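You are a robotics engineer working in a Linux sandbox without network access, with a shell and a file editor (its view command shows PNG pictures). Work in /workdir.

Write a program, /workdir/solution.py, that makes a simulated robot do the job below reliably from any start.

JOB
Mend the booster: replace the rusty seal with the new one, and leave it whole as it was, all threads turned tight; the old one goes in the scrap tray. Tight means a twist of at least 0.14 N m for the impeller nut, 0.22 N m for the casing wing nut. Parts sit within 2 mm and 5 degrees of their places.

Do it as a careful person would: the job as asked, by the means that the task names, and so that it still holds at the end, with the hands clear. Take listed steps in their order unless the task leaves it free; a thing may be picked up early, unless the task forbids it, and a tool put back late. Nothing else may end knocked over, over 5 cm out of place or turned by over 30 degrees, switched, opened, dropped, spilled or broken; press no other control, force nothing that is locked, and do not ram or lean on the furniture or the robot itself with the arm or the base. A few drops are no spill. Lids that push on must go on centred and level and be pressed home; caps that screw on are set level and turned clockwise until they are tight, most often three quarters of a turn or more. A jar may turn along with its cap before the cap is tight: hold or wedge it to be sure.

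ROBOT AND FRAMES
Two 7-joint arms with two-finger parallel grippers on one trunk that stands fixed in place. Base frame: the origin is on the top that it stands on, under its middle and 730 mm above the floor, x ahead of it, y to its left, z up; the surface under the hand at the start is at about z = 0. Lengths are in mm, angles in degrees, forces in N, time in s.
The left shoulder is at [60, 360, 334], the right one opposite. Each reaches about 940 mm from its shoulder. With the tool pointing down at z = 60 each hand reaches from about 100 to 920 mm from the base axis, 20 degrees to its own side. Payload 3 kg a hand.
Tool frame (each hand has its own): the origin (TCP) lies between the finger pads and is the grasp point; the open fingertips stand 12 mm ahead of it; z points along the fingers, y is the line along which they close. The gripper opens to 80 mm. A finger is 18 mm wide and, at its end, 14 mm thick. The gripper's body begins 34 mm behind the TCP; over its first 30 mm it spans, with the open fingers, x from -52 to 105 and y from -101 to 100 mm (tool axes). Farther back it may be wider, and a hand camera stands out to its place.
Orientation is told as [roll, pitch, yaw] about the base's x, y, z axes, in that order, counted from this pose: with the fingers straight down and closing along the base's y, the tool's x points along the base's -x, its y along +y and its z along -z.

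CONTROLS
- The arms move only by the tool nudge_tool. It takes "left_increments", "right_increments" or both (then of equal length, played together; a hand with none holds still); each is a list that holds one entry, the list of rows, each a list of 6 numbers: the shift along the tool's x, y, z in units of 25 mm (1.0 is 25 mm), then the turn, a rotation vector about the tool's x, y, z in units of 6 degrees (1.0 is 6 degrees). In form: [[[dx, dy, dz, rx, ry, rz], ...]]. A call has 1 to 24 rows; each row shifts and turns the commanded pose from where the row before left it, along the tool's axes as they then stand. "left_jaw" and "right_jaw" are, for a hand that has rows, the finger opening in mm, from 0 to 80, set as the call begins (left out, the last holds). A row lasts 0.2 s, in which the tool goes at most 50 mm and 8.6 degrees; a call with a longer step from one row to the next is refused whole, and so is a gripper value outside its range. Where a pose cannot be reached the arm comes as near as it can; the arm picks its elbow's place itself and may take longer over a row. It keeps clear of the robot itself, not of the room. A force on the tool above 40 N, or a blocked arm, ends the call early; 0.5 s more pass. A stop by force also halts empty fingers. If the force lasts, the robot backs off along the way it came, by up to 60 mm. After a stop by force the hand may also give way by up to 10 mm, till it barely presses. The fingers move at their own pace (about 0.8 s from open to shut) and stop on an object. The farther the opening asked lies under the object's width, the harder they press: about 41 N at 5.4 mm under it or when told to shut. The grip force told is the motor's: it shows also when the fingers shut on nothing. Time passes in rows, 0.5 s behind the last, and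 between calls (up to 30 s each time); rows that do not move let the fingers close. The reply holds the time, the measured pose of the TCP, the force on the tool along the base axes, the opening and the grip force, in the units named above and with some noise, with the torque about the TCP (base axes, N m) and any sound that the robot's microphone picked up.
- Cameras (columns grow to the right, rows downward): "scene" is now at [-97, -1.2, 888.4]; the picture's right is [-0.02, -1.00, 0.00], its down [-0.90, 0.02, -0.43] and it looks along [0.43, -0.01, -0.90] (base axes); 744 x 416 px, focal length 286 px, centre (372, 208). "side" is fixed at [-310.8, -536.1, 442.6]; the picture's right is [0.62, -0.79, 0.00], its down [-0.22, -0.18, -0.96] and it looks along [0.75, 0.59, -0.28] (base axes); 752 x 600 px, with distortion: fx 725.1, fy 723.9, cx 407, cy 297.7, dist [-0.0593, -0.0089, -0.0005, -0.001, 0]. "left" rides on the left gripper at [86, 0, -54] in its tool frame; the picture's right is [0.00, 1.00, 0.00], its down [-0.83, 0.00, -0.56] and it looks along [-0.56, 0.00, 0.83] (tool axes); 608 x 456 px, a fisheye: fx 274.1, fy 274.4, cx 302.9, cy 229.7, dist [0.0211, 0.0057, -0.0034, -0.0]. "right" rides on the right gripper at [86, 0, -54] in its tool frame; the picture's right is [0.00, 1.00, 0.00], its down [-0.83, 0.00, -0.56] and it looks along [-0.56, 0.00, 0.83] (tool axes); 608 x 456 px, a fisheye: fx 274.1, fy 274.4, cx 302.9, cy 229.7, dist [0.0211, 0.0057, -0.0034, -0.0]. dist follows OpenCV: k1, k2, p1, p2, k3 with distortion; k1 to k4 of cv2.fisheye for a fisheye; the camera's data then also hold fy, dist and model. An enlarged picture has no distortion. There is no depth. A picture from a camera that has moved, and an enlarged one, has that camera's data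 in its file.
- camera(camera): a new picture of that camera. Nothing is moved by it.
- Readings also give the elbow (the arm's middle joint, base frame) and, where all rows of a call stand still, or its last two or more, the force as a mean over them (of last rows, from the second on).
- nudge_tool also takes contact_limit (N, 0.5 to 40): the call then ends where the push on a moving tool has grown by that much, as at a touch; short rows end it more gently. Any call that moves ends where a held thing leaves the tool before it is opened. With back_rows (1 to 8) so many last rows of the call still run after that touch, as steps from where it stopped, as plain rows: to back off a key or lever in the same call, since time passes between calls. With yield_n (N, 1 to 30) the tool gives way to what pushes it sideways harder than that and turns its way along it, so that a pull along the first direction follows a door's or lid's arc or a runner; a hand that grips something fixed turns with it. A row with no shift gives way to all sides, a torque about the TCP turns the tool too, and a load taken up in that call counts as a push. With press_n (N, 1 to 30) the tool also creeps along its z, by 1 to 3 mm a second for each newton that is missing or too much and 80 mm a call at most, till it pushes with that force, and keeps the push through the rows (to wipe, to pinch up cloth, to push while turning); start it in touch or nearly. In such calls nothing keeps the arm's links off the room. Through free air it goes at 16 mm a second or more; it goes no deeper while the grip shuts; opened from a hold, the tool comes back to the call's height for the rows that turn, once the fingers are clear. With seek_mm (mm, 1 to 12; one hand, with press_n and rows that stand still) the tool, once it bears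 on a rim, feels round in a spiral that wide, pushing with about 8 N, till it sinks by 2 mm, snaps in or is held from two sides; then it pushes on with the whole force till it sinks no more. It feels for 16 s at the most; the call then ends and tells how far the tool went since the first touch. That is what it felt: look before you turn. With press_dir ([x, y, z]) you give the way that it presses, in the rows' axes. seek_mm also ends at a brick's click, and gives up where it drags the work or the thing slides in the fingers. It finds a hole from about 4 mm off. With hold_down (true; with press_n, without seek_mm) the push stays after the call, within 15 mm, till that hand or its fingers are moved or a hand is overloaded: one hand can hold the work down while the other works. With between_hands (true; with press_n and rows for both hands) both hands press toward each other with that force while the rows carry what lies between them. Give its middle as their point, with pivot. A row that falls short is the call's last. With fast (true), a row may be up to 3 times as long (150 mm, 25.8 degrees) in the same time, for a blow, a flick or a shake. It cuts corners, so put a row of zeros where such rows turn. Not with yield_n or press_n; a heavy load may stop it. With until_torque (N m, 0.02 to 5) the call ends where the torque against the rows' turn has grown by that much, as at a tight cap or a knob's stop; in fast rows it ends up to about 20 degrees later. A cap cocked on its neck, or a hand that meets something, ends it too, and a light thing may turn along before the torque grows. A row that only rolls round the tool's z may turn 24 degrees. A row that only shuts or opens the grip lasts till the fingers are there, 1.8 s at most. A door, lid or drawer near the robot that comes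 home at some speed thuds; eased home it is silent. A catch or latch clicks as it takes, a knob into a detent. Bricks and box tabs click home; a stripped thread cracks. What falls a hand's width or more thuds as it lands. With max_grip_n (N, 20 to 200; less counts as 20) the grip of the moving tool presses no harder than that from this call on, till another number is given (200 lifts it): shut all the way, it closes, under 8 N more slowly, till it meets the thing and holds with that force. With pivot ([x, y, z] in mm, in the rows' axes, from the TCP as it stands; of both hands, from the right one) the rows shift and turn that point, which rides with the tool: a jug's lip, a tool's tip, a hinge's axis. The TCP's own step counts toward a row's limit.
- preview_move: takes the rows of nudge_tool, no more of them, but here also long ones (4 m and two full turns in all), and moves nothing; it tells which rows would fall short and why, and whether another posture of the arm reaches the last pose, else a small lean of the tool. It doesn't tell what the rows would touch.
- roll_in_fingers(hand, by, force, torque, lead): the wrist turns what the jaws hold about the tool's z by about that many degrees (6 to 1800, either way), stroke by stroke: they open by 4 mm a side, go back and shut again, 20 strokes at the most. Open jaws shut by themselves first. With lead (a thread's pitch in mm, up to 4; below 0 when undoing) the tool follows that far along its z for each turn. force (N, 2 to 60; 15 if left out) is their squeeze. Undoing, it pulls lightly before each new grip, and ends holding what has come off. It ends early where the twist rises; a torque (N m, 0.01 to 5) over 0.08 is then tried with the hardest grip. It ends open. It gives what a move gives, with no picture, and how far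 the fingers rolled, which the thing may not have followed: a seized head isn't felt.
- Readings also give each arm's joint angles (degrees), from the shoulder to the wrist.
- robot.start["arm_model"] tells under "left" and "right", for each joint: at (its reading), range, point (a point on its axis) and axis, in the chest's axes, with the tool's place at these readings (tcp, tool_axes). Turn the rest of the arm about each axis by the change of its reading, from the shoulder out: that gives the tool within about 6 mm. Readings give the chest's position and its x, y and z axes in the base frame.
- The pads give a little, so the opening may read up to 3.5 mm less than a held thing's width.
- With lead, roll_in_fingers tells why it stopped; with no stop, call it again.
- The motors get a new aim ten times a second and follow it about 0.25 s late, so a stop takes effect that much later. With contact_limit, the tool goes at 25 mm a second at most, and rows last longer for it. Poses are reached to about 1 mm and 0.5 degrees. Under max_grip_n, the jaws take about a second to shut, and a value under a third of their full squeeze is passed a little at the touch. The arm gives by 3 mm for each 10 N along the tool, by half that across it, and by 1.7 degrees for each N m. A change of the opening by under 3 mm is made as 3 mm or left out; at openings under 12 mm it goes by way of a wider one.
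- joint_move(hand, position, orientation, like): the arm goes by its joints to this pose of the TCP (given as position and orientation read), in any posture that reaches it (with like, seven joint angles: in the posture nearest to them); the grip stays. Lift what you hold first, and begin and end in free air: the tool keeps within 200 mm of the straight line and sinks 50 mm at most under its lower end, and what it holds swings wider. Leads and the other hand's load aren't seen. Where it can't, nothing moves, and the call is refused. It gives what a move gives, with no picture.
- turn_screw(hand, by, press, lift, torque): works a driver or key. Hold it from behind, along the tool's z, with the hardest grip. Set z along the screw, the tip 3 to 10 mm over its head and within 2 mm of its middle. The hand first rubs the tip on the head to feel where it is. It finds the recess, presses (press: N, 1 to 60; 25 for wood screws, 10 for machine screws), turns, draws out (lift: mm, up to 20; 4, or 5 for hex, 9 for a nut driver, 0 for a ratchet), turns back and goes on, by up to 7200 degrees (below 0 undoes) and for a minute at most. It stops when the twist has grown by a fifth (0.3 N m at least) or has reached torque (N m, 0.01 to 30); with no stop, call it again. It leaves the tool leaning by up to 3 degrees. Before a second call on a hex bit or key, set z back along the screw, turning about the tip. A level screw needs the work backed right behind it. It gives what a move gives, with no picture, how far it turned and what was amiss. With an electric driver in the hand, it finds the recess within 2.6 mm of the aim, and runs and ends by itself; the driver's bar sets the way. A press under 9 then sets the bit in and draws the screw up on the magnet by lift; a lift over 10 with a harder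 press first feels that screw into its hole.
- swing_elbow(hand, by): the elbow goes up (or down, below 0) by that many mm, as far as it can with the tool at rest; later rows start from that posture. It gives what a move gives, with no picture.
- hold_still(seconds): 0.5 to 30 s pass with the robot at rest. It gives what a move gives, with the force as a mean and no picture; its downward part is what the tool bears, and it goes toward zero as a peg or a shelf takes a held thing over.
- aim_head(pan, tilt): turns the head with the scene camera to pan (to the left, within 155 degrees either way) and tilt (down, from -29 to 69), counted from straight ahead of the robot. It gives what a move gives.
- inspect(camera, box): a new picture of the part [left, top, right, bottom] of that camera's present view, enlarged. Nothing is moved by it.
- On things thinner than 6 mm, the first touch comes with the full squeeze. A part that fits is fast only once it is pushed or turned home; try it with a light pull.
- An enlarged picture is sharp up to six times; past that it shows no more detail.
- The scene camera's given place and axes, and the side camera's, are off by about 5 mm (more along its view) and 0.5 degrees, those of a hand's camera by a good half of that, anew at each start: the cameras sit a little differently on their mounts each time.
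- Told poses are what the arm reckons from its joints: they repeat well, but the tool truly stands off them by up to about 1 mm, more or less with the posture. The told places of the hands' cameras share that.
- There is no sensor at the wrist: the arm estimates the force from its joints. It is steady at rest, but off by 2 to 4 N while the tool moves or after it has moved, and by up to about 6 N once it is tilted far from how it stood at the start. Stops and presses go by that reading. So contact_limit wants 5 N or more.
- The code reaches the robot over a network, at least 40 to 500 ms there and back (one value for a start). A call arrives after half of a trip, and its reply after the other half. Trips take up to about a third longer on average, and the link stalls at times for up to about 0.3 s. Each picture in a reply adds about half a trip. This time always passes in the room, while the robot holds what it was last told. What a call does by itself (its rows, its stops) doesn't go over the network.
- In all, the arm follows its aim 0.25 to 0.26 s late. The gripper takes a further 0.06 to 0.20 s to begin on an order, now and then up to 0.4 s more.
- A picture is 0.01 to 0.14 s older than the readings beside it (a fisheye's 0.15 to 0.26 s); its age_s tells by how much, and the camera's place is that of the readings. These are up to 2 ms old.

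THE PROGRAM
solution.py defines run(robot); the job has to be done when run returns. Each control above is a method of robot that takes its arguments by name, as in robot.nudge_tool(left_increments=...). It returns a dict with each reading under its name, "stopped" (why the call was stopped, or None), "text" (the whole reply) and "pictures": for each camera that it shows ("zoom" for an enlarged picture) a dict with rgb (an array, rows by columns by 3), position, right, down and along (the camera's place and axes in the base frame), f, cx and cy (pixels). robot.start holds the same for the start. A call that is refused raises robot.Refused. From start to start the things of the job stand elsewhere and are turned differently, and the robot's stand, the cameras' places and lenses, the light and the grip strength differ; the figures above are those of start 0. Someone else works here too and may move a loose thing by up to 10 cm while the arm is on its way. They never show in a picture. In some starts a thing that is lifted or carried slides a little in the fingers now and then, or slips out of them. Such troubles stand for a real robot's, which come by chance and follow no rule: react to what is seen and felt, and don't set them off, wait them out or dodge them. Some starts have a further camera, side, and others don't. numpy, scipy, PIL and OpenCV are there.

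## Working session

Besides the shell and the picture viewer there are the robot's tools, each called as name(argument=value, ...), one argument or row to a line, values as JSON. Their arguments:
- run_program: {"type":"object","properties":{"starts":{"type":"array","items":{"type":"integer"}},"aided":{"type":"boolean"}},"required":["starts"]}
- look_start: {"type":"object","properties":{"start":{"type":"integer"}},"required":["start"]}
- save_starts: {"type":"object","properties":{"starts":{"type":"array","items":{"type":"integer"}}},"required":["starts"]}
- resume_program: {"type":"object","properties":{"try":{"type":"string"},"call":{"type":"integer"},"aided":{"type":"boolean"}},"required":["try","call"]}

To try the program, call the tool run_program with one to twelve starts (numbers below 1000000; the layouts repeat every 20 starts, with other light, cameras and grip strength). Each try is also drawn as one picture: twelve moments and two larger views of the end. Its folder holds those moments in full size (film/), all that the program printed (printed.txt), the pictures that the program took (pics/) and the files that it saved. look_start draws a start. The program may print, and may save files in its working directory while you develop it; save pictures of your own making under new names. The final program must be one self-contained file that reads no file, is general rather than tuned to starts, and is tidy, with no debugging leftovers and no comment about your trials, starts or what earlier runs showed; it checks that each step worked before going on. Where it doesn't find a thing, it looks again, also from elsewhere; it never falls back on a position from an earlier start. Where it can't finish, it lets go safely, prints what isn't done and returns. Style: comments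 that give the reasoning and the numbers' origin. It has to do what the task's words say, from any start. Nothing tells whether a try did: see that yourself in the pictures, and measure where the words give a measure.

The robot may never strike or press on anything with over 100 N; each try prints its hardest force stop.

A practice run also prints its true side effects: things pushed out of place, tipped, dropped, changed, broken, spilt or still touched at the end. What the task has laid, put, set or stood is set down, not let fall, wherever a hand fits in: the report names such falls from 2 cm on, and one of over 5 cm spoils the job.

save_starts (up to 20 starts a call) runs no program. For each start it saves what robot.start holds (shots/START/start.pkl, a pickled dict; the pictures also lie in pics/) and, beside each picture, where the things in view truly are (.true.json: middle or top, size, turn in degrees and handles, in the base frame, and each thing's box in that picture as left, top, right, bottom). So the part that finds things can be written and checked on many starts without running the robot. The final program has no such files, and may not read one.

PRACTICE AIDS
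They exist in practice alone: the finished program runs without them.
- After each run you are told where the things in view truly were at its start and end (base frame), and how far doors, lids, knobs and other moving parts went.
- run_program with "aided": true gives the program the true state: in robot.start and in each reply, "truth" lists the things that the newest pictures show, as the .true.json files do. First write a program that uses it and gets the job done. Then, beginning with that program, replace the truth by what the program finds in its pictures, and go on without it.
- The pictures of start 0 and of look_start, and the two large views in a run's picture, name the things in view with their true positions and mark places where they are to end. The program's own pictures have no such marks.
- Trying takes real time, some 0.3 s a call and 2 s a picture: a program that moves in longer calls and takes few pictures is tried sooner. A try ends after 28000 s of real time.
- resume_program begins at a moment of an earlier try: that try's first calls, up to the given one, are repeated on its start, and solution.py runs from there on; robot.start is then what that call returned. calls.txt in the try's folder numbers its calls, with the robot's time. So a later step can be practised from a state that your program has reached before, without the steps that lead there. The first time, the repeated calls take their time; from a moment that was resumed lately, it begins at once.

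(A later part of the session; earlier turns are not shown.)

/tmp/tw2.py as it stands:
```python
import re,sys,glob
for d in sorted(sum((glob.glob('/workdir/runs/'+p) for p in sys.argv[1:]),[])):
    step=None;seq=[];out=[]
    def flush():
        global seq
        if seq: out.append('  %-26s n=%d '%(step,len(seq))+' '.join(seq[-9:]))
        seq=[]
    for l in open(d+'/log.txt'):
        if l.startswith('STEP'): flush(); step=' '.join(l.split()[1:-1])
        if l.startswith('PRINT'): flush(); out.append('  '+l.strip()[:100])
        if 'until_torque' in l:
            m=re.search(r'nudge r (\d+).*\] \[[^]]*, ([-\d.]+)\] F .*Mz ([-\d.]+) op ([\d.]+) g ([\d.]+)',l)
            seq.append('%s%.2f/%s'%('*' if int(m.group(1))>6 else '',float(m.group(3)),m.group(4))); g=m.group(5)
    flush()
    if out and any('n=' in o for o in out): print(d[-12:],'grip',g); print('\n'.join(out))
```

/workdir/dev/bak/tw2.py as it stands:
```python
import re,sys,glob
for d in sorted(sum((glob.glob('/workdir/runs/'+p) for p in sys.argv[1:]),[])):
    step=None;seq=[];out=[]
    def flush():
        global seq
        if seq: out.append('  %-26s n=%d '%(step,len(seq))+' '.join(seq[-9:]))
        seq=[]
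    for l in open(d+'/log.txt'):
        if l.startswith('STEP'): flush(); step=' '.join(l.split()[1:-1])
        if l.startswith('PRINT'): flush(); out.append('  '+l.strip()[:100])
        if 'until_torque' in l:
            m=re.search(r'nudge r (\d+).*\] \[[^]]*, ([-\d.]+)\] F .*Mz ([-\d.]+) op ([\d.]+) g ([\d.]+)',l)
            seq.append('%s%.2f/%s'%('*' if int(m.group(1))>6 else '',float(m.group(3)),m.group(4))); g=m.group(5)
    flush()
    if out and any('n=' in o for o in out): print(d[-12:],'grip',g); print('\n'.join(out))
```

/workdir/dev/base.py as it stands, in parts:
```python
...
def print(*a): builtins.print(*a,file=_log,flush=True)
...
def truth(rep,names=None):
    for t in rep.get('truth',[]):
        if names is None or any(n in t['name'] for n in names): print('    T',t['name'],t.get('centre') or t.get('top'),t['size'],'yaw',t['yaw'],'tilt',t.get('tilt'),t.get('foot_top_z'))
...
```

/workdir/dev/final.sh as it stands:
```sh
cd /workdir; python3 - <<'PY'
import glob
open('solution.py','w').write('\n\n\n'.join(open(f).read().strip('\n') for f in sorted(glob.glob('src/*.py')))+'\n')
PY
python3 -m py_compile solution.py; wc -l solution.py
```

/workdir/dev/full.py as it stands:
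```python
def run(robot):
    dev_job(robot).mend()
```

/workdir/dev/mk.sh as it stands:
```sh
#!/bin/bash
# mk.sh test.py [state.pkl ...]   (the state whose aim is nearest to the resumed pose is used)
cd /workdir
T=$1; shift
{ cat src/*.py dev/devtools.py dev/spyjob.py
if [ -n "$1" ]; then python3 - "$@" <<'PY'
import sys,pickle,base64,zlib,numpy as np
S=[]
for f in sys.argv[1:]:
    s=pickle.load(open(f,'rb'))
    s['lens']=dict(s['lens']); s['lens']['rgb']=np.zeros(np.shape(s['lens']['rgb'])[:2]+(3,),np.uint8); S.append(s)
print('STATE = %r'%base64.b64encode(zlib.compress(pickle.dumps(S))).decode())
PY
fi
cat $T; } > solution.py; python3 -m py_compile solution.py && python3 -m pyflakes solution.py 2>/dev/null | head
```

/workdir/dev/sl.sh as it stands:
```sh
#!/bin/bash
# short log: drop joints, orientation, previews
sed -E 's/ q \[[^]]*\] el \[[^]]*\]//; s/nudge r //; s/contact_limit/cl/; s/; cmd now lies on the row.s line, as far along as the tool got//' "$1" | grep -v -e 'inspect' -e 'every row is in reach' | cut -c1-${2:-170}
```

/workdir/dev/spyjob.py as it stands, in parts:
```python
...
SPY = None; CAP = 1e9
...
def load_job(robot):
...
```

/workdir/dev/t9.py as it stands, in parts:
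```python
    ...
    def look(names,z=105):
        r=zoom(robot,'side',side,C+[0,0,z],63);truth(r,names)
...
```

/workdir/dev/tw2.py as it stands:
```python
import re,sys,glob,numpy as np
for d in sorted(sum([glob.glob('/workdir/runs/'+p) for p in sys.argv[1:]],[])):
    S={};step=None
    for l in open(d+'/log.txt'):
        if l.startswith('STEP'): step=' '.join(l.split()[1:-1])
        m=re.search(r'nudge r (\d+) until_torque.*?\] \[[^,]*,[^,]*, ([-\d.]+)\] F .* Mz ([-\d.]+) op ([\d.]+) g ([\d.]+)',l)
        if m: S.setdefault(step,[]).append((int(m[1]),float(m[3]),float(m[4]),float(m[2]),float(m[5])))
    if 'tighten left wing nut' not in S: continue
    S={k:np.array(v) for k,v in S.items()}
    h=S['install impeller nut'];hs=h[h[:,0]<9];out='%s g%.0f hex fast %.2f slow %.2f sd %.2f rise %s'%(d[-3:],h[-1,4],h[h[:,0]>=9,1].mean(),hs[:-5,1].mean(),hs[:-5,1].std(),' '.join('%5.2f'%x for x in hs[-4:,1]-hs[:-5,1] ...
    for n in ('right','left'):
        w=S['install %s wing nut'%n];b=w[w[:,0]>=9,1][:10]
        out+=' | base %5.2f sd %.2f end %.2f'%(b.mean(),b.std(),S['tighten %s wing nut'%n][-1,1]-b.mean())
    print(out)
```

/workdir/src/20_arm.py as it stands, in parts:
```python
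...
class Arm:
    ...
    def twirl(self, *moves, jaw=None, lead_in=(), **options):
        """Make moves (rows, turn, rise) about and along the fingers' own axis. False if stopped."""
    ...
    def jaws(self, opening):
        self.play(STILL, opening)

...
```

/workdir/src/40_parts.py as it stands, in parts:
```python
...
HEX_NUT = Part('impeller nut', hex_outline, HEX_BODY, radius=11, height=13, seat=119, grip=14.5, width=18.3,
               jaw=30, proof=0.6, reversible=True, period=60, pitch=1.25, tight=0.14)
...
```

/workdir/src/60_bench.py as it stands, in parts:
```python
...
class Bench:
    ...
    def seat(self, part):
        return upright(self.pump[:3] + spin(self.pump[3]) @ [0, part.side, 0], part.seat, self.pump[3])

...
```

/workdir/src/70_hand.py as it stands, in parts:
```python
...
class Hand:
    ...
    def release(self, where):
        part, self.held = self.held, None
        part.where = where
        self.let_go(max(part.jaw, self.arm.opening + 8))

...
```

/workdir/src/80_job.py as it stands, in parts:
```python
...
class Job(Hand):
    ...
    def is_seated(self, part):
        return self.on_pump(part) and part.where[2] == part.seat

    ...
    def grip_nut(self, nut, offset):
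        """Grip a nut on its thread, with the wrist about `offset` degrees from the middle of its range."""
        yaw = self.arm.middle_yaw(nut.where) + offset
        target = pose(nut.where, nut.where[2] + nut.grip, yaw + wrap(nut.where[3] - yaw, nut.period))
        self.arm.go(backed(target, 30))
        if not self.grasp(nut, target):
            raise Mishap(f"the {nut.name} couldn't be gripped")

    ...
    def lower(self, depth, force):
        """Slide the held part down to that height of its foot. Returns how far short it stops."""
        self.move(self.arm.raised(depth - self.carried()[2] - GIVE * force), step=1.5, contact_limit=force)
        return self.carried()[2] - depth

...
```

```bash
cd /workdir && cat runs/0{28,33,36,45,50,52,58,59}_*/printed.txt 2>/dev/null | grep -E "slipped|slid" | sort | uniq -c | sort -rn; ls -d runs/0{28,33,36,45,50,52,58,59}_* | wc -l; grep -l "casing slipped" runs/*/printed.txt; cat dev/slips.py; python3 dev/slips.py 050 052 058 059 | cut -c1-200
```

```text
     13 Trying again: the casing has slid in the fingers.
      8 Trying again: the impeller slipped out of the fingers.
      6 Trying again: the left wing nut slipped out of the fingers.
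      5 Trying again: the casing slipped out of the fingers.
      4 Trying again: the right wing nut slipped out of the fingers.
      4 Trying again: the right wing nut has slid in the fingers.
      4 Trying again: the impeller nut has slid in the fingers.
      3 Trying again: the rusty seal slipped out of the fingers.
      3 Trying again: the impeller nut slipped out of the fingers.
      2 Trying again: the spacer slipped out of the fingers.
      2 Trying again: the left wing nut has slid in the fingers.
      2 Trying again: the impeller has slid in the fingers.
      1 Trying again: the new seal slipped out of the fingers.
      1 Trying again: the new seal has slid in the fingers.
96
runs/028_start236/printed.txt
runs/034_start302/printed.txt
runs/040_start376/printed.txt
runs/041_start365/printed.txt
runs/045_start405/printed.txt
runs/045_start406/printed.txt
runs/045_start410/printed.txt
import re,glob,sys
for f in sorted(sum((glob.glob('runs/%s_start*/log.txt'%r) for r in sys.argv[1:]),[])):
    L=open(f).read().split('\n'); step=''; tg=None
    for i,l in enumerate(L):
        if l.startswith('STEP'): step=l[5:]
        m=re.match(r'\s+#(\d+) t(\d+) nudge r (\d+) (.*?)\[([^]]*)\]',l)
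        if not m: continue
        if 'jaw=0.0' in l: tg=int(m.group(2)); pg=m.group(5); ng=int(m.group(1))
        if 'left the tool' in l: print(f[5:17],step,'| grip at',pg,'| lost at',m.group(5),'after %ds'%(int(m.group(2))-tg),'call',m.group(1),'(+%d)'%(int(m.group(1))-ng))
050_start412 remove impeller 258 | grip at 254.9, 90.4, 121.6 | lost at 255.0, 90.0, 151.3 after 2s call 275 (+1)
050_start415 install impeller 1649 | grip at 179.5, -15.0, 14.1 | lost at 179.8, -14.3, 159.8 after 1s call 1669 (+1)
050_start415 install right wing nut 1858 | grip at 420.6, -403.8, 13.9 | lost at 393.0, -313.4, 164.0 after 4s call 1878 (+3)
050_start424 remove spacer 278 | grip at 305.1, 39.7, 111.9 | lost at 374.1, -149.9, 163.7 after 8s call 296 (+4)
052_start425 scrap rusty seal 326 | grip at 254.8, 90.4, 102.0 | lost at 254.9, 90.7, 144.2 after 2s call 339 (+1)
052_start426 remove right wing nut 94 | grip at 305.1, -118.2, 147.4 | lost at 450.6, -150.2, 123.0 after 9s call 146 (+5)
052_start428 scrap rusty seal 293 | grip at 304.4, 39.8, 101.9 | lost at 304.7, 40.9, 131.0 after 2s call 303 (+1)
052_start430 remove impeller nut 186 | grip at 254.7, -10.1, 140.3 | lost at 257.2, -14.2, 164.5 after 3s call 235 (+4)
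052_start430 install left wing nut 765 | grip at 315.9, 150.4, 14.2 | lost at 284.5, 98.3, 164.4 after 7s call 789 (+4)
052_start435 remove left wing nut 632 | grip at 304.7, 98.2, 147.0 | lost at 569.0, -316.0, 164.6 after 10s call 681 (+5)
052_start435 install right wing nut 1809 | grip at 421.0, -404.3, 14.5 | lost at 403.5, -344.8, 164.3 after 5s call 1834 (+5)
052_start447 remove impeller 321 | grip at 205.1, 89.9, 121.9 | lost at 306.1, 187.1, 164.1 after 5s call 343 (+4)
052_start447 install left wing nut 922 | grip at 360.6, 315.5, 14.8 | lost at 360.8, 316.0, 164.4 after 2s call 941 (+1)
058_start449 remove right wing nut 97 | grip at 254.7, -17.5, 147.6 | lost at 390.5, -30.4, 81.5 after 12s call 150 (+7)
058_start455 remove left wing nut 632 | grip at 305.2, 97.7, 147.3 | lost at 535.4, -261.3, 289.3 after 10s call 683 (+6)
058_start458 remove spacer 278 | grip at 254.7, -10.5, 112.1 | lost at 375.2, -179.9, 122.6 after 8s call 297 (+5)
059_start461 remove left wing nut 37 | grip at 305.2, 47.9, 147.3 | lost at 363.3, -284.9, 183.2 after 8s call 87 (+6)
059_start461 install impeller 482 | grip at 554.9, -300.1, 14.9 | lost at 554.8, -299.9, 151.2 after 1s call 532 (+1)
059_start461 install impeller 482 | grip at 561.5, -378.0, 32.5 | lost at 546.4, -336.8, 131.9 after 3s call 639 (+2)
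```

```bash
cd /workdir && bash dev/final.sh && python3 dev/lint.py; cp -r src dev/bak/src_v12; bash dev/mk.sh dev/full.py
```

```text
1939 solution.py
```

run_program(
  starts=[480,481,482,483,484,485,486,487,489,490,492,493],
  aided=true,
)

```text
start 480: the program ran to its end; ended at 1445 s after 914 calls; force stops 0; side effects: none; picture: runs/060_start480/film.png
truly, at the start (base frame, mm): new seal middle [329.0, 146.0, 8.0], turned -34.0 degrees; blue booster casing middle [293.0, 40.0, 116.0], turned -90.0 degrees; impeller nut middle [305.0, 40.0, 125.0], turned -90.0 degrees; casing wing nut middle [305.0, 98.0, 137.0], turned -90.0 degrees; casing wing nut middle [305.0, -18.0, 137.0], turned -90.0 degrees; scrap tray top [281.0, -105.0, 4.0], turned 35.0 degrees; booster pump leaflet middle [537.0, 45.0, 133.0], turned -99.0 degrees
truly, at the end (base frame, mm): new seal middle [305.0, 40.0, 90.0], turned 169.0 degrees; blue booster casing middle [294.0, 40.0, 116.0], turned -90.0 degrees; impeller nut middle [305.0, 40.0, 125.0], turned -149.0 degrees; casing wing nut middle [305.0, 98.0, 137.0], turned 65.0 degrees; casing wing nut middle [305.0, -18.0, 137.0], turned -39.0 degrees; rusty seal middle [281.0, -104.0, 12.0], turned -72.0 degrees; scrap tray top [281.0, -105.0, 4.0], turned 35.0 degrees; scrap tray middle [281.0, -105.0, 13.0], turned 35.0 degrees; booster pump leaflet middle [537.0, 45.0, 133.0], turned -99.0 degrees
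Trying again: the right wing nut slipped out of the fingers.
Trying again: the impeller nut slipped out of the fingers.
Trying again: the impeller slipped out of the fingers.
The booster is mended.

start 481: the program ran to its end; ended at 1327 s after 789 calls; force stops 0; side effects: none; picture: runs/060_start481/film.png
truly, at the start (base frame, mm): new seal middle [380.0, -133.0, 8.0], turned 30.0 degrees; blue booster casing middle [293.0, -10.0, 116.0], turned -90.0 degrees; casing wing nut middle [305.0, 48.0, 137.0], turned -90.0 degrees; casing wing nut middle [305.0, -68.0, 137.0], turned -90.0 degrees; scrap tray top [285.0, -210.0, 4.0], turned -90.0 degrees; booster pump leaflet middle [581.0, 29.0, 133.0], turned -96.0 degrees; cream cooling fan middle [425.0, -635.0, 10.0], turned -90.0 degrees; yellow pole coil middle [314.0, -614.0, 20.0], turned 0.0 degrees; scrap tray middle [285.0, -210.0, 13.0], turned -90.0 degrees
truly, at the end (base frame, mm): new seal middle [305.0, -10.0, 90.0], turned -9.0 degrees; blue booster casing middle [294.0, -10.0, 116.0], turned -91.0 degrees; impeller nut middle [305.0, -10.0, 125.0], turned 88.0 degrees; casing wing nut middle [305.0, 48.0, 137.0], turned 66.0 degrees; casing wing nut middle [305.0, -68.0, 137.0], turned -81.0 degrees; rusty seal middle [287.0, -209.0, 12.0], turned -1.0 degrees; scrap tray top [285.0, -210.0, 4.0], turned -90.0 degrees; scrap tray middle [285.0, -210.0, 13.0], turned -90.0 degrees; booster pump leaflet middle [581.0, 29.0, 133.0], turned -96.0 degrees
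The booster is mended.

start 482: the program ran to its end; ended at 1338 s after 795 calls; force stops 0; side effects: none; picture: runs/060_start482/film.png
truly, at the start (base frame, mm): new seal middle [169.0, 206.0, 8.0], turned 99.0 degrees; blue booster casing middle [293.0, 40.0, 116.0], turned -90.0 degrees; impeller nut middle [305.0, 40.0, 125.0], turned -90.0 degrees; casing wing nut middle [305.0, 98.0, 137.0], turned -90.0 degrees; casing wing nut middle [305.0, -18.0, 137.0], turned -90.0 degrees; scrap tray top [285.0, -160.0, 4.0], turned -90.0 degrees; booster pump leaflet middle [586.0, -82.0, 133.0], turned -85.0 degrees
truly, at the end (base frame, mm): new seal middle [305.0, 40.0, 90.0], turned 59.0 degrees; blue booster casing middle [294.0, 40.0, 116.0], turned -91.0 degrees; casing wing nut middle [305.0, 98.0, 137.0], turned -16.0 degrees; casing wing nut middle [305.0, -18.0, 137.0], turned -47.0 degrees; rusty seal middle [297.0, -161.0, 12.0], turned -151.0 degrees; scrap tray top [285.0, -160.0, 4.0], turned -90.0 degrees; scrap tray middle [285.0, -160.0, 13.0], turned -90.0 degrees; booster pump leaflet middle [586.0, -82.0, 133.0], turned -85.0 degrees
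The booster is mended.

start 483: the program ran to its end; ended at 1485 s after 775 calls; force stops 1, the hardest at 40 N; side effects: none; picture: runs/060_start483/film.png
truly, at the start (base frame, mm): new seal middle [279.0, 171.0, 8.0], turned 50.0 degrees; blue booster casing middle [243.0, -10.0, 116.0], turned -90.0 degrees; impeller nut middle [255.0, -10.0, 125.0], turned -90.0 degrees; casing wing nut middle [255.0, 48.0, 137.0], turned -90.0 degrees; casing wing nut middle [255.0, -68.0, 137.0], turned -90.0 degrees; scrap tray top [235.0, -210.0, 4.0], turned -90.0 degrees; booster pump leaflet middle [495.0, 82.0, 133.0], turned -110.0 degrees
truly, at the end (base frame, mm): new seal middle [255.0, -10.0, 90.0], turned 25.0 degrees; blue booster casing middle [244.0, -10.0, 116.0], turned -90.0 degrees; impeller nut middle [255.0, -10.0, 125.0], turned 92.0 degrees; casing wing nut middle [255.0, 48.0, 137.0], turned 68.0 degrees; casing wing nut middle [255.0, -68.0, 137.0], turned -108.0 degrees; rusty seal middle [235.0, -207.0, 12.0], turned 46.0 degrees; scrap tray top [235.0, -210.0, 4.0], turned -90.0 degrees; scrap tray middle [235.0, -210.0, 13.0], turned -90.0 degrees; booster pump leaflet middle [495.0, 82.0, 133.0], turned -110.0 degrees
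The booster is mended.

start 484: the program ran to its end; ended at 1678 s after 991 calls; force stops 0; side effects: none; picture: runs/060_start484/film.png
truly, at the start (base frame, mm): new seal middle [143.0, 265.0, 8.0], turned 28.0 degrees; blue booster casing middle [293.0, 40.0, 116.0], turned -90.0 degrees; impeller nut middle [305.0, 40.0, 125.0], turned -90.0 degrees; casing wing nut middle [305.0, 98.0, 137.0], turned -90.0 degrees; casing wing nut middle [305.0, -18.0, 137.0], turned -90.0 degrees; scrap tray top [285.0, -160.0, 4.0], turned -90.0 degrees; booster pump leaflet middle [545.0, 5.0, 133.0], turned -95.0 degrees
truly, at the end (base frame, mm): new seal middle [305.0, 40.0, 90.0], turned 9.0 degrees; blue booster casing middle [294.0, 40.0, 116.0], turned -90.0 degrees; impeller nut middle [305.0, 40.0, 125.0], turned -89.0 degrees; casing wing nut middle [305.0, 98.0, 137.0], turned 66.0 degrees; casing wing nut middle [305.0, -18.0, 137.0], turned -54.0 degrees; rusty seal middle [295.0, -161.0, 12.0], turned -150.0 degrees; scrap tray top [285.0, -160.0, 4.0], turned -90.0 degrees; scrap tray middle [285.0, -160.0, 13.0], turned -90.0 degrees; booster pump leaflet middle [545.0, 5.0, 133.0], turned -94.0 degrees
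Trying again: the impeller nut has slid in the fingers.
Trying again: the impeller nut slipped out of the fingers.
salvage impeller nut tilt 0 lean 12 (0,) 568
Trying again: the casing has slid in the fingers.
The booster is mended.

start 485: the program ran to its end; ended at 1365 s after 850 calls; force stops 0; side effects: none; picture: runs/060_start485/film.png
truly, at the start (base frame, mm): new seal middle [183.0, 200.0, 8.0], turned 169.0 degrees; blue booster casing middle [243.0, 90.0, 116.0], turned -90.0 degrees; casing wing nut middle [255.0, 148.0, 137.0], turned -90.0 degrees; casing wing nut middle [255.0, 32.0, 137.0], turned -90.0 degrees; scrap tray top [303.0, -55.0, 4.0], turned 18.0 degrees; booster pump leaflet middle [527.0, 169.0, 133.0], turned -82.0 degrees
truly, at the end (base frame, mm): new seal middle [255.0, 90.0, 90.0], turned -86.0 degrees; blue booster casing middle [244.0, 90.0, 116.0], turned -91.0 degrees; casing wing nut middle [255.0, 148.0, 137.0], turned 75.0 degrees; casing wing nut middle [255.0, 32.0, 137.0], turned -84.0 degrees; rusty seal middle [304.0, -55.0, 12.0], turned -101.0 degrees; scrap tray top [303.0, -55.0, 4.0], turned 18.0 degrees; scrap tray middle [303.0, -55.0, 13.0], turned 18.0 degrees; booster pump leaflet middle [527.0, 169.0, 133.0], turned -82.0 degrees
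Trying again: the impeller has slid in the fingers.
The booster is mended.

start 486: the program ran to its end; ended at 1389 s after 831 calls; force stops 0; side effects: none; picture: runs/060_start486/film.png
truly, at the start (base frame, mm): new seal middle [276.0, 75.0, 8.0], turned 51.0 degrees; blue booster casing middle [293.0, -60.0, 116.0], turned -90.0 degrees; impeller nut middle [305.0, -60.0, 125.0], turned -90.0 degrees; casing wing nut middle [305.0, -2.0, 137.0], turned -90.0 degrees; casing wing nut middle [305.0, -118.0, 137.0], turned -90.0 degrees; scrap tray top [188.0, -80.0, 4.0], turned 82.0 degrees; booster pump leaflet middle [596.0, 4.0, 133.0], turned -90.0 degrees
truly, at the end (base frame, mm): new seal middle [305.0, -60.0, 90.0], turned -4.0 degrees; blue booster casing middle [294.0, -59.0, 116.0], turned -90.0 degrees; impeller nut middle [305.0, -60.0, 125.0], turned 77.0 degrees; casing wing nut middle [305.0, -2.0, 137.0], turned 75.0 degrees; casing wing nut middle [305.0, -118.0, 137.0], turned -147.0 degrees; rusty seal middle [198.0, -82.0, 12.0], turned -159.0 degrees; scrap tray top [188.0, -80.0, 4.0], turned 82.0 degrees; scrap tray middle [188.0, -80.0, 13.0], turned 82.0 degrees
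The booster is mended.

start 487: the program ran to its end; ended at 1478 s after 1023 calls; force stops 0; side effects: none; picture: runs/060_start487/film.png
truly, at the start (base frame, mm): new seal middle [116.0, 212.0, 8.0], turned -98.0 degrees; blue booster casing middle [194.0, 90.0, 116.0], turned -90.0 degrees; casing wing nut middle [205.0, 148.0, 137.0], turned -90.0 degrees; casing wing nut middle [205.0, 32.0, 137.0], turned -90.0 degrees; scrap tray top [208.0, -55.0, 4.0], turned -126.0 degrees; booster pump leaflet middle [483.0, -28.0, 133.0], turned -93.0 degrees; scrap tray middle [208.0, -55.0, 13.0], turned -126.0 degrees
truly, at the end (base frame, mm): new seal middle [205.0, 90.0, 90.0], turned -100.0 degrees; blue booster casing middle [194.0, 90.0, 116.0], turned -90.0 degrees; casing wing nut middle [205.0, 148.0, 137.0], turned 78.0 degrees; casing wing nut middle [205.0, 32.0, 137.0], turned -39.0 degrees; rusty seal middle [208.0, -55.0, 12.0], turned -68.0 degrees; scrap tray top [208.0, -55.0, 4.0], turned -126.0 degrees; scrap tray middle [208.0, -55.0, 13.0], turned -126.0 degrees; booster pump leaflet middle [483.0, -28.0, 133.0], turned -93.0 degrees
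The booster is mended.

start 489: the program ran to its end; ended at 1482 s after 794 calls; force stops 0; side effects: none; picture: runs/060_start489/film.png
truly, at the start (base frame, mm): new seal middle [253.0, 170.0, 8.0], turned -162.0 degrees; closed pump impeller middle [255.0, 40.0, 113.0], turned -90.0 degrees; blue booster casing middle [243.0, 40.0, 116.0], turned -90.0 degrees; impeller nut middle [255.0, 40.0, 125.0], turned -90.0 degrees; casing wing nut middle [255.0, 98.0, 137.0], turned -90.0 degrees; casing wing nut middle [255.0, -18.0, 137.0], turned -90.0 degrees; scrap tray top [253.0, -102.0, 4.0], turned 93.0 degrees; booster pump leaflet middle [546.0, -22.0, 133.0], turned -89.0 degrees; scrap tray middle [253.0, -102.0, 13.0], turned 93.0 degrees
truly, at the end (base frame, mm): new seal middle [255.0, 40.0, 90.0], turned 163.0 degrees; closed pump impeller middle [255.0, 40.0, 113.0], turned -89.0 degrees; blue booster casing middle [244.0, 40.0, 116.0], turned -90.0 degrees; impeller nut middle [255.0, 40.0, 125.0], turned 96.0 degrees; casing wing nut middle [255.0, 98.0, 137.0], turned 52.0 degrees; casing wing nut middle [255.0, -18.0, 137.0], turned -70.0 degrees; rusty seal middle [253.0, -101.0, 12.0], turned -86.0 degrees; scrap tray top [253.0, -102.0, 4.0], turned 93.0 degrees; scrap tray middle [253.0, -102.0, 13.0], turned 93.0 degrees; booster pump leaflet middle [546.0, -22.0, 133.0], turned -89.0 degrees
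The booster is mended.

start 490: the program ran to its end; ended at 1554 s after 820 calls; force stops 0; side effects: none; picture: runs/060_start490/film.png
truly, at the start (base frame, mm): new seal middle [125.0, 119.0, 8.0], turned -32.0 degrees; blue booster casing middle [243.0, -10.0, 116.0], turned -90.0 degrees; casing wing nut middle [255.0, 48.0, 137.0], turned -90.0 degrees; casing wing nut middle [255.0, -68.0, 137.0], turned -90.0 degrees; scrap tray top [258.0, -160.0, 4.0], turned -36.0 degrees; booster pump leaflet middle [494.0, -46.0, 133.0], turned -83.0 degrees
truly, at the end (base frame, mm): new seal middle [255.0, -10.0, 90.0], turned -67.0 degrees; blue booster casing middle [244.0, -10.0, 116.0], turned -90.0 degrees; impeller nut middle [255.0, -10.0, 125.0], turned -148.0 degrees; casing wing nut middle [255.0, 48.0, 137.0], turned 56.0 degrees; casing wing nut middle [255.0, -68.0, 137.0], turned -17.0 degrees; rusty seal middle [259.0, -159.0, 12.0], turned 54.0 degrees; scrap tray top [258.0, -160.0, 4.0], turned -36.0 degrees; scrap tray middle [258.0, -160.0, 13.0], turned -36.0 degrees; booster pump leaflet middle [494.0, -46.0, 133.0], turned -83.0 degrees
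Trying again: the impeller nut slipped out of the fingers.
The booster is mended.

start 492: the program ran to its end; ended at 1591 s after 890 calls; force stops 0; side effects: none; picture: runs/060_start492/film.png
truly, at the start (base frame, mm): new seal middle [105.0, 128.0, 8.0], turned -45.0 degrees; blue booster casing middle [243.0, 90.0, 116.0], turned -90.0 degrees; casing wing nut middle [255.0, 148.0, 137.0], turned -90.0 degrees; casing wing nut middle [255.0, 32.0, 137.0], turned -90.0 degrees; scrap tray top [238.0, -51.0, 4.0], turned 12.0 degrees; booster pump leaflet middle [465.0, -4.0, 133.0], turned -84.0 degrees
truly, at the end (base frame, mm): new seal middle [255.0, 90.0, 90.0], turned -85.0 degrees; blue booster casing middle [244.0, 90.0, 116.0], turned -90.0 degrees; impeller nut middle [255.0, 90.0, 125.0], turned 99.0 degrees; casing wing nut middle [255.0, 148.0, 137.0], turned 47.0 degrees; casing wing nut middle [255.0, 32.0, 137.0], turned 118.0 degrees; rusty seal middle [238.0, -51.0, 12.0], turned -78.0 degrees; scrap tray top [238.0, -51.0, 4.0], turned 12.0 degrees; scrap tray middle [238.0, -51.0, 13.0], turned 12.0 degrees; booster pump leaflet middle [465.0, -4.0, 133.0], turned -84.0 degrees
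The booster is mended.

start 493: the program ran to its end; ended at 1491 s after 842 calls; force stops 0; side effects: none; picture: runs/060_start493/film.png
truly, at the start (base frame, mm): new seal middle [240.0, 118.0, 8.0], turned -117.0 degrees; blue booster casing middle [243.0, -10.0, 116.0], turned -90.0 degrees; impeller nut middle [255.0, -10.0, 125.0], turned -90.0 degrees; casing wing nut middle [255.0, 48.0, 137.0], turned -90.0 degrees; casing wing nut middle [255.0, -68.0, 137.0], turned -90.0 degrees; scrap tray top [279.0, -159.0, 4.0], turned 53.0 degrees; booster pump leaflet middle [528.0, -110.0, 133.0], turned -91.0 degrees
truly, at the end (base frame, mm): new seal middle [255.0, -10.0, 90.0], turned -165.0 degrees; blue booster casing middle [244.0, -10.0, 116.0], turned -91.0 degrees; impeller nut middle [255.0, -10.0, 125.0], turned 93.0 degrees; casing wing nut middle [255.0, 48.0, 137.0], turned 68.0 degrees; casing wing nut middle [255.0, -68.0, 137.0], turned -44.0 degrees; rusty seal middle [286.0, -151.0, 12.0], turned -99.0 degrees; scrap tray top [279.0, -159.0, 4.0], turned 53.0 degrees; scrap tray middle [279.0, -159.0, 13.0], turned 53.0 degrees; booster pump leaflet middle [528.0, -110.0, 133.0], turned -91.0 degrees
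The booster is mended.
```

```bash
cd /workdir; python3 dev/tw2.py '060_*'; for f in runs/0{50,52,58,59,60}_*/log.txt; do awk -v f=${f:14:3} '/^STEP/{s=$0} /passed its limit/{print f, s, $0}' $f; done | sed -E 's/ q \[[^]]*\] el \[[^]]*\]//; s/nudge r //; s/contact_limit/cl/; s/the force on the tool passed its limit//; s/\(the read.*//; s/F \[.*Mz [-0-9.]*//' | grep -v "^42[68]" | cut -c1-170
```

```text
480 g37 hex fast 0.00 slow -0.04 sd 0.04 rise  0.10  0.20  0.46  0.11 | base  0.08 sd 0.05 end 0.90 | base  0.10 sd 0.06 end 0.58
481 g27 hex fast -0.03 slow -0.01 sd 0.06 rise -0.08  0.23  0.28  0.14 | base -0.04 sd 0.06 end 0.63 | base -0.00 sd 0.10 end 0.64
482 g36 hex fast 0.04 slow 0.06 sd 0.05 rise  0.23  0.34  0.22  0.11 | base  0.07 sd 0.08 end 0.74 | base  0.05 sd 0.06 end 0.82
483 g40 hex fast 0.07 slow 0.08 sd 0.05 rise -0.03  0.07  0.18  0.55 | base  0.12 sd 0.11 end 0.73 | base  0.16 sd 0.09 end 0.69
484 g34 hex fast -0.02 slow -0.02 sd 0.07 rise  0.05  0.31  0.35  0.25 | base -0.03 sd 0.04 end 0.77 | base  0.07 sd 0.07 end 0.67
485 g36 hex fast 0.00 slow 0.05 sd 0.04 rise  0.27  0.22  0.40  0.25 | base -0.00 sd 0.07 end 0.69 | base  0.06 sd 0.09 end 0.57
486 g39 hex fast -0.07 slow -0.08 sd 0.06 rise  0.28  0.19  0.43  0.20 | base -0.07 sd 0.05 end 0.71 | base -0.02 sd 0.14 end 0.65
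487 g34 hex fast 0.03 slow 0.09 sd 0.06 rise -0.13  0.15  0.10 -0.07 | base  0.06 sd 0.11 end 0.84 | base  0.05 sd 0.05 end 0.81
489 g27 hex fast -0.11 slow -0.11 sd 0.08 rise  0.01  0.36  0.23  0.28 | base -0.06 sd 0.08 end 0.46 | base -0.00 sd 0.10 end 0.73
490 g34 hex fast -0.03 slow 0.04 sd 0.06 rise -0.01  0.13  0.21  0.26 | base  0.02 sd 0.06 end 0.61 | base  0.04 sd 0.09 end 0.95
492 g32 hex fast 0.12 slow 0.10 sd 0.05 rise  0.11  0.23  0.37  0.24 | base  0.14 sd 0.05 end 0.75 | base  0.11 sd 0.07 end 0.70
493 g28 hex fast -0.06 slow -0.06 sd 0.08 rise  0.02  0.29  0.29  0.11 | base  0.00 sd 0.07 end 0.73 | base -0.00 sd 0.05 end 1.06
417 STEP install new seal 328   #360 t664 23 cl=30.0 [304.6, -9.9, 110.4] [0.0, 0.1, 90.3]  op 15.8 g 0.0  21:  at 56 N 
432 STEP remove spacer 276   #301 t539 10 cl=6 [330.6, -180.4, 15.3] [-0.2, 0.5, 20.0]  op 21.0 g 26.3  9:  at 40 N 
435 STEP install new seal 937   #1618 t869 17 cl=30.0 [305.0, 39.8, 110.3] [0.0, 0.3, 90.3]  op 16.0 g 0.5  14:  at 40 N 
449 STEP install left wing nut 674   #708 t1151 7 cl=6 [255.0, 97.7, 149.8] [0.4, 0.0, -108.1]  op 14.7 g 36.8  3:  at 40 N 
450 STEP install impeller nut 445   #472 t875 11 cl=6 [255.2, -10.2, 143.0] [0.0, 0.1, -114.2]  op 18.3 g 35.0  8:  at 40 N 
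457 STEP install new seal 323   #346 t670 19 cl=28.0 [305.6, -8.2, 115.1] [0.0, 0.1, 90.1]  op 27.3 g 28.9  18:  at 40 N 
457 STEP install new seal 323   #351 t683 24 cl=30.0 [305.4, -10.0, 132.5] [0.3, 0.5, 90.1]  op 16.4 g 0.2  10:  at 42 N 
464 STEP install new seal 350   #443 t770 20 cl=28.0 [305.6, 40.0, 115.1] [-0.3, -0.3, 89.9]  op 27.4 g 36.3  18:  at 40 N 
483 STEP install new seal 325   #352 t728 18 cl=30.0 [255.0, -8.9, 110.2] [0.3, 0.0, 89.7]  op 15.6 g 0.1  11:  at 40 N 
```

View /workdir/runs/060_start480/film.png

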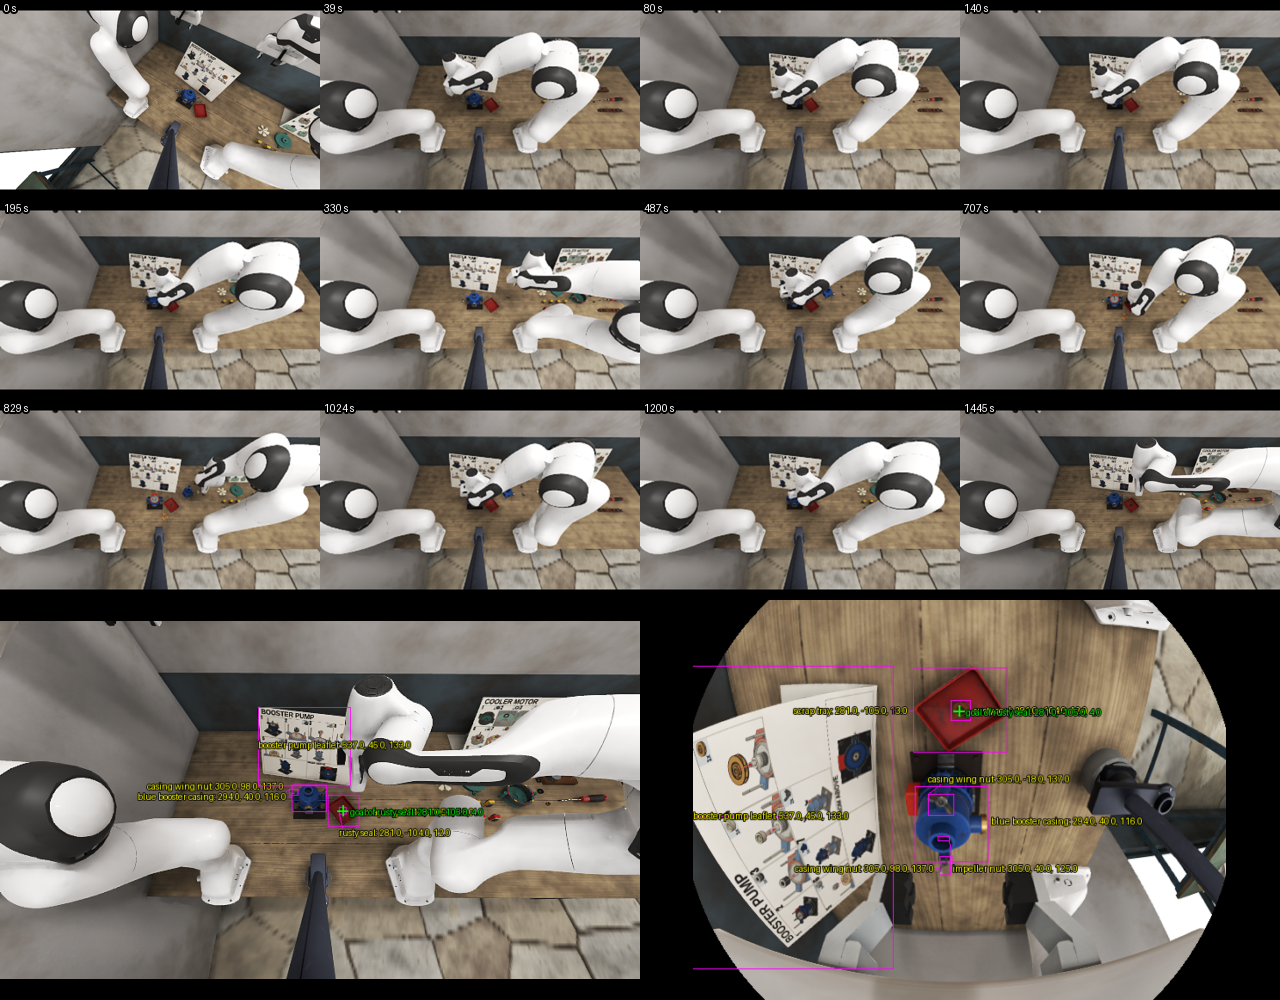

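```bash
cd /workdir && for s in 487 489; do bash dev/sl.sh runs/060_start$s/log.txt 150 | grep -B12 "STEP install casing" | grep -v preview; done; cat > dev/t46.py <<'E'
def run(robot):
    job = load_job(robot); nut = HEX_NUT; arm = job.arm
    def true_yaw():
        job.camera.look(job.bench.seat(nut)[:3], 40)
        return [(t['yaw'], t['centre'][2]) for t in SPY.truth.get('impeller nut', [])]
    table = []
    for k in range(5):
        job.is_seated(nut); print('true', true_yaw(), 'seen %.1f' % nut.where[3])
        job.grip_nut(nut, 40 - 20 * k); row = []
        for i in range(12):
            arm.twirl((1, -1.0, 0), (3, 0, 0), jaw=0); row.append((arm.twist, arm.opening))
        table.append(row); job.release(job.bench.seat(nut))
    table = np.array(table); print(table[..., 0].mean(0).round(2)); print(table[..., 1].mean(0).round(1)); print(table[0].T)
    job.is_seated(nut); print('true', true_yaw(), 'seen %.1f' % nut.where[3])
E
bash dev/mk.sh dev/t46.py runs/060_start487/state_install_casing.pkl runs/060_start489/state_install_casing.pkl
```

```text
  #755 t1033 2 until_torque=0.7 jaw=0.0 [205.0, 90.2, 133.8] [-0.1, -0.2, 119.0] F [1.6, 4.8, -1.1] Mz 0.08 op 18.3 g 33.5  
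  #756 t1034 2 until_torque=0.7 jaw=0.0 [205.1, 90.2, 133.7] [-0.1, -0.2, 110.8] F [0.7, 4.6, -1.0] Mz 0.05 op 18.3 g 34.2  
  #757 t1036 2 until_torque=0.7 jaw=0.0 [205.2, 90.3, 133.7] [-0.1, -0.3, 102.9] F [1.7, 4.5, -0.3] Mz 0.03 op 18.3 g 34.2  
  #758 t1037 2 until_torque=0.7 jaw=0.0 [205.3, 90.3, 133.7] [-0.1, -0.3, 94.8] F [0.0, 5.3, -1.0] Mz 0.0 op 18.3 g 34.1  
  #759 t1038 2 until_torque=0.7 jaw=0.0 [205.5, 90.2, 133.5] [-0.1, -0.3, 87.1] F [0.5, 4.6, 0.3] Mz -0.04 op 18.3 g 34.3  
  #760 t1039 2 until_torque=0.7 jaw=0.0 [205.5, 89.9, 133.6] [0.1, -0.3, 79.5] F [2.9, 4.6, 0.0] Mz 0.24 op 18.6 g 33.9  
  #761 t1040 2 until_torque=0.7 jaw=0.0 [205.3, 89.9, 133.8] [-0.1, 0.0, 71.5] F [3.1, 3.9, -0.5] Mz 0.19 op 18.9 g 34.2  
  #762 t1042 2 until_torque=0.7 jaw=0.0 [205.2, 89.6, 134.0] [-0.1, 0.1, 63.1] F [0.1, 0.2, -0.5] Mz 0.02 op 19.8 g 34.1  
  #763 t1044 1 jaw=30.0 [205.2, 89.5, 133.7] [-0.1, 0.2, 63.1] F [0.1, 0.8, -1.1] Mz -0.05 op 29.8 g 0.0  
  #764 t1045 2  [205.5, 89.2, 164.3] [-0.1, 0.1, 63.1] F [0.3, 0.0, -0.7] Mz -0.23 op 29.8 g 0.0  
  #765 t1046 5 jaw=30.0 [204.8, 90.0, 164.0] [0.1, -0.2, 89.9] F [0.7, 0.5, -0.7] Mz 0.09 op 29.8 g 0.1  
FIT pump impeller nut [204.99  89.33 119.31  14.45   0.     0.  ] share 1.00 guess [-0.  -0.3  0.3 14.6  0.   0. ] true [205.  90. 119. 195.   0.   0.
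STEP install casing 766
  #499 t960 2 until_torque=0.7 jaw=0.0 [255.1, 39.5, 133.3] [0.1, -0.1, 110.7] F [-1.9, 0.0, 1.8] Mz -0.23 op 18.4 g 27.3  
  #500 t961 2 until_torque=0.7 jaw=0.0 [255.0, 39.5, 133.3] [0.1, -0.1, 102.9] F [-0.4, -2.6, 3.1] Mz -0.23 op 18.4 g 26.2  
  #501 t962 2 until_torque=0.7 jaw=0.0 [255.0, 39.5, 133.3] [0.1, -0.1, 95.2] F [1.0, -1.5, 1.0] Mz -0.22 op 18.4 g 26.8  
  #502 t964 2 until_torque=0.7 jaw=0.0 [254.9, 39.5, 133.3] [0.1, -0.1, 86.9] F [0.0, -0.8, 1.6] Mz -0.05 op 18.4 g 26.9  
  #503 t966 2 until_torque=0.7 jaw=0.0 [254.8, 39.5, 133.2] [0.1, -0.1, 79.0] F [-0.4, -0.1, 0.4] Mz -0.1 op 18.4 g 26.8  
  #504 t967 2 until_torque=0.7 jaw=0.0 [254.8, 39.5, 133.3] [0.0, -0.1, 71.4] F [0.0, -0.6, -1.9] Mz 0.25 op 18.4 g 27.3  
  #505 t968 2 until_torque=0.7 jaw=0.0 [254.7, 39.5, 133.4] [0.0, 0.0, 63.3] F [-0.6, 1.0, 1.4] Mz 0.12 op 18.9 g 27.0  
  #506 t969 2 until_torque=0.7 jaw=0.0 [254.6, 39.5, 133.8] [0.0, 0.0, 55.5] F [0.9, -0.4, 1.3] Mz 0.17 op 19.8 g 27.4  
  #507 t971 1 jaw=30.0 [255.1, 40.2, 134.0] [0.0, 0.0, 54.8] F [-2.2, -0.9, 2.6] Mz 0.07 op 29.8 g 0.1  
  #508 t972 2  [254.8, 39.8, 163.5] [0.0, 0.0, 54.8] F [-0.4, -0.7, 1.4] Mz -0.17 op 29.8 g 0.2  
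  #509 t974 6 jaw=30.0 [254.7, 39.9, 163.8] [0.1, 0.1, 90.0] F [-1.3, -1.3, 1.4] Mz -0.06 op 29.8 g 0.0  
FIT pump impeller nut [254.84  39.95 119.52   5.6    0.     0.  ] share 1.00 guess [ 0.1 -0.2  0.5  5.6  0.   0. ] true [255.  40. 119. 186.   0.   0.
STEP install casing 510
```

resume_program(
  try="060_start487",
  call=766,
  aided=true,
)

```text
start 487: the program ran to its end; ended at 1190 s after 111 calls; force stops 0; side effects: none; picture: runs/061_start487/film.png
truly, at the start (base frame, mm): new seal middle [116.0, 212.0, 8.0], turned -98.0 degrees; blue booster casing middle [194.0, 90.0, 116.0], turned -90.0 degrees; casing wing nut middle [205.0, 148.0, 137.0], turned -90.0 degrees; casing wing nut middle [205.0, 32.0, 137.0], turned -90.0 degrees; scrap tray top [208.0, -55.0, 4.0], turned -126.0 degrees; booster pump leaflet middle [483.0, -28.0, 133.0], turned -93.0 degrees; scrap tray middle [208.0, -55.0, 13.0], turned -126.0 degrees
truly, at the end (base frame, mm): new seal middle [205.0, 90.0, 90.0], turned -105.0 degrees; closed pump impeller middle [205.0, 90.0, 113.0], turned -118.0 degrees; blue booster casing middle [386.0, -355.0, 34.0], turned -20.0 degrees; impeller nut middle [205.0, 90.0, 125.0], turned 71.0 degrees; casing wing nut middle [359.0, 316.0, 10.0], turned -97.0 degrees; casing wing nut middle [284.0, 286.0, 10.0], turned -69.0 degrees; rusty seal middle [208.0, -55.0, 12.0], turned -68.0 degrees; scrap tray top [208.0, -55.0, 4.0], turned -126.0 degrees; scrap tray middle [208.0, -55.0, 13.0], turned -126.0 degrees; booster pump leaflet middle [483.0, -28.0, 133.0], turned -93.0 degrees
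true [(105.0, 125.0)] seen 14.5
true [(95.0, 125.0)] seen 5.0
true [(87.0, 125.0)] seen -3.0
true [(80.0, 125.0)] seen -10.2
true [(75.0, 125.0)] seen -15.2
[0.3  0.33 0.31 0.33 0.32 0.33 0.35 0.36 0.35 0.32 0.37 0.34]
[18.3 18.5 18.5 18.5 18.5 18.7 18.7 18.7 18.8 18.8 18.9 18.9]
[[ 0.15  0.09  0.13  0.14  0.1   0.19  0.18  0.14  0.21  0.16  0.24  0.14]
 [18.3  18.3  18.3  18.3  18.3  18.6  18.6  18.6  18.6  18.6  18.6  18.6 ]]
true [(71.0, 125.0)] seen -19.3
```

resume_program(
  try="060_start489",
  call=510,
  aided=true,
)

```text
start 489: the program ran to its end; ended at 1140 s after 116 calls; force stops 0; side effects: none; picture: runs/062_start489/film.png
truly, at the start (base frame, mm): new seal middle [253.0, 170.0, 8.0], turned -162.0 degrees; closed pump impeller middle [255.0, 40.0, 113.0], turned -90.0 degrees; blue booster casing middle [243.0, 40.0, 116.0], turned -90.0 degrees; impeller nut middle [255.0, 40.0, 125.0], turned -90.0 degrees; casing wing nut middle [255.0, 98.0, 137.0], turned -90.0 degrees; casing wing nut middle [255.0, -18.0, 137.0], turned -90.0 degrees; scrap tray top [253.0, -102.0, 4.0], turned 93.0 degrees; booster pump leaflet middle [546.0, -22.0, 133.0], turned -89.0 degrees; scrap tray middle [253.0, -102.0, 13.0], turned 93.0 degrees
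truly, at the end (base frame, mm): new seal middle [255.0, 40.0, 90.0], turned 159.0 degrees; closed pump impeller middle [255.0, 40.0, 113.0], turned -115.0 degrees; blue booster casing middle [383.0, -339.0, 34.0], turned -40.0 degrees; impeller nut middle [255.0, 40.0, 125.0], turned 66.0 degrees; casing wing nut middle [151.0, -45.0, 10.0], turned 171.0 degrees; casing wing nut middle [390.0, -30.0, 10.0], turned -171.0 degrees; rusty seal middle [253.0, -101.0, 12.0], turned -86.0 degrees; scrap tray top [253.0, -102.0, 4.0], turned 93.0 degrees; scrap tray middle [253.0, -102.0, 13.0], turned 93.0 degrees; booster pump leaflet middle [546.0, -22.0, 133.0], turned -89.0 degrees
true [(96.0, 125.0)] seen 5.5
true [(87.0, 125.0)] seen -3.5
true [(79.0, 125.0)] seen -11.0
true [(73.0, 125.0)] seen -16.7
true [(70.0, 125.0)] seen -20.5
[0.16 0.19 0.2  0.29 0.24 0.27 0.24 0.3  0.24 0.26 0.27 0.27]
[18.4 18.4 18.5 18.6 18.6 18.7 18.8 18.9 19.  19.  19.2 19.2]
[[ 0.14  0.11  0.07  0.15  0.09  0.22  0.12  0.28  0.13  0.27  0.2   0.25]
 [18.4  18.4  18.4  18.4  18.4  18.4  18.4  18.6  18.6  18.6  18.8  18.8 ]]
true [(66.0, 125.0)] seen -24.0
```

```bash
cd /workdir; cat > dev/t47.py <<'E'
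def run(robot):
    job = load_job(robot); nut = HEX_NUT; arm = job.arm
    def true_yaw():
        return [[t['yaw'] for t in SPY.truth.get(n, [])] for n in ('impeller nut', 'closed pump impeller')]
    def steps(jaw, n=8):
        row = []
        for i in range(n):
            arm.twirl((1, SIGN * 1.5, 0), (3, 0, 0), jaw=jaw); row.append((arm.twist, arm.opening))
        return np.array(row)
    for k in range(7):
        job.is_seated(nut); t = true_yaw()
        job.grip_nut(nut, 0); a = steps(0); arm.jaws(30); b = steps(30); job.release(job.bench.seat(nut))
        print(t, 'seen %.1f' % nut.where[3], 'held %.2f open %.2f diff %.2f' % (a[:, 0].mean(), b[:, 0].mean(), a[:, 0].mean() - b[:, 0].mean()), a[:, 0], b[:, 0], 'op', a[-1, 1])
SIGN = -1
E
grep -n "STEP remove impeller nut" runs/060_start48[79]/log.txt; bash dev/mk.sh dev/t47.py runs/060_start48[79]/state_install_casing.pkl runs/060_start48[79]/state_remove_impeller_nut.pkl
```

```text
runs/060_start487/log.txt:318:STEP remove impeller nut 305
runs/060_start489/log.txt:197:STEP remove impeller nut 184
```

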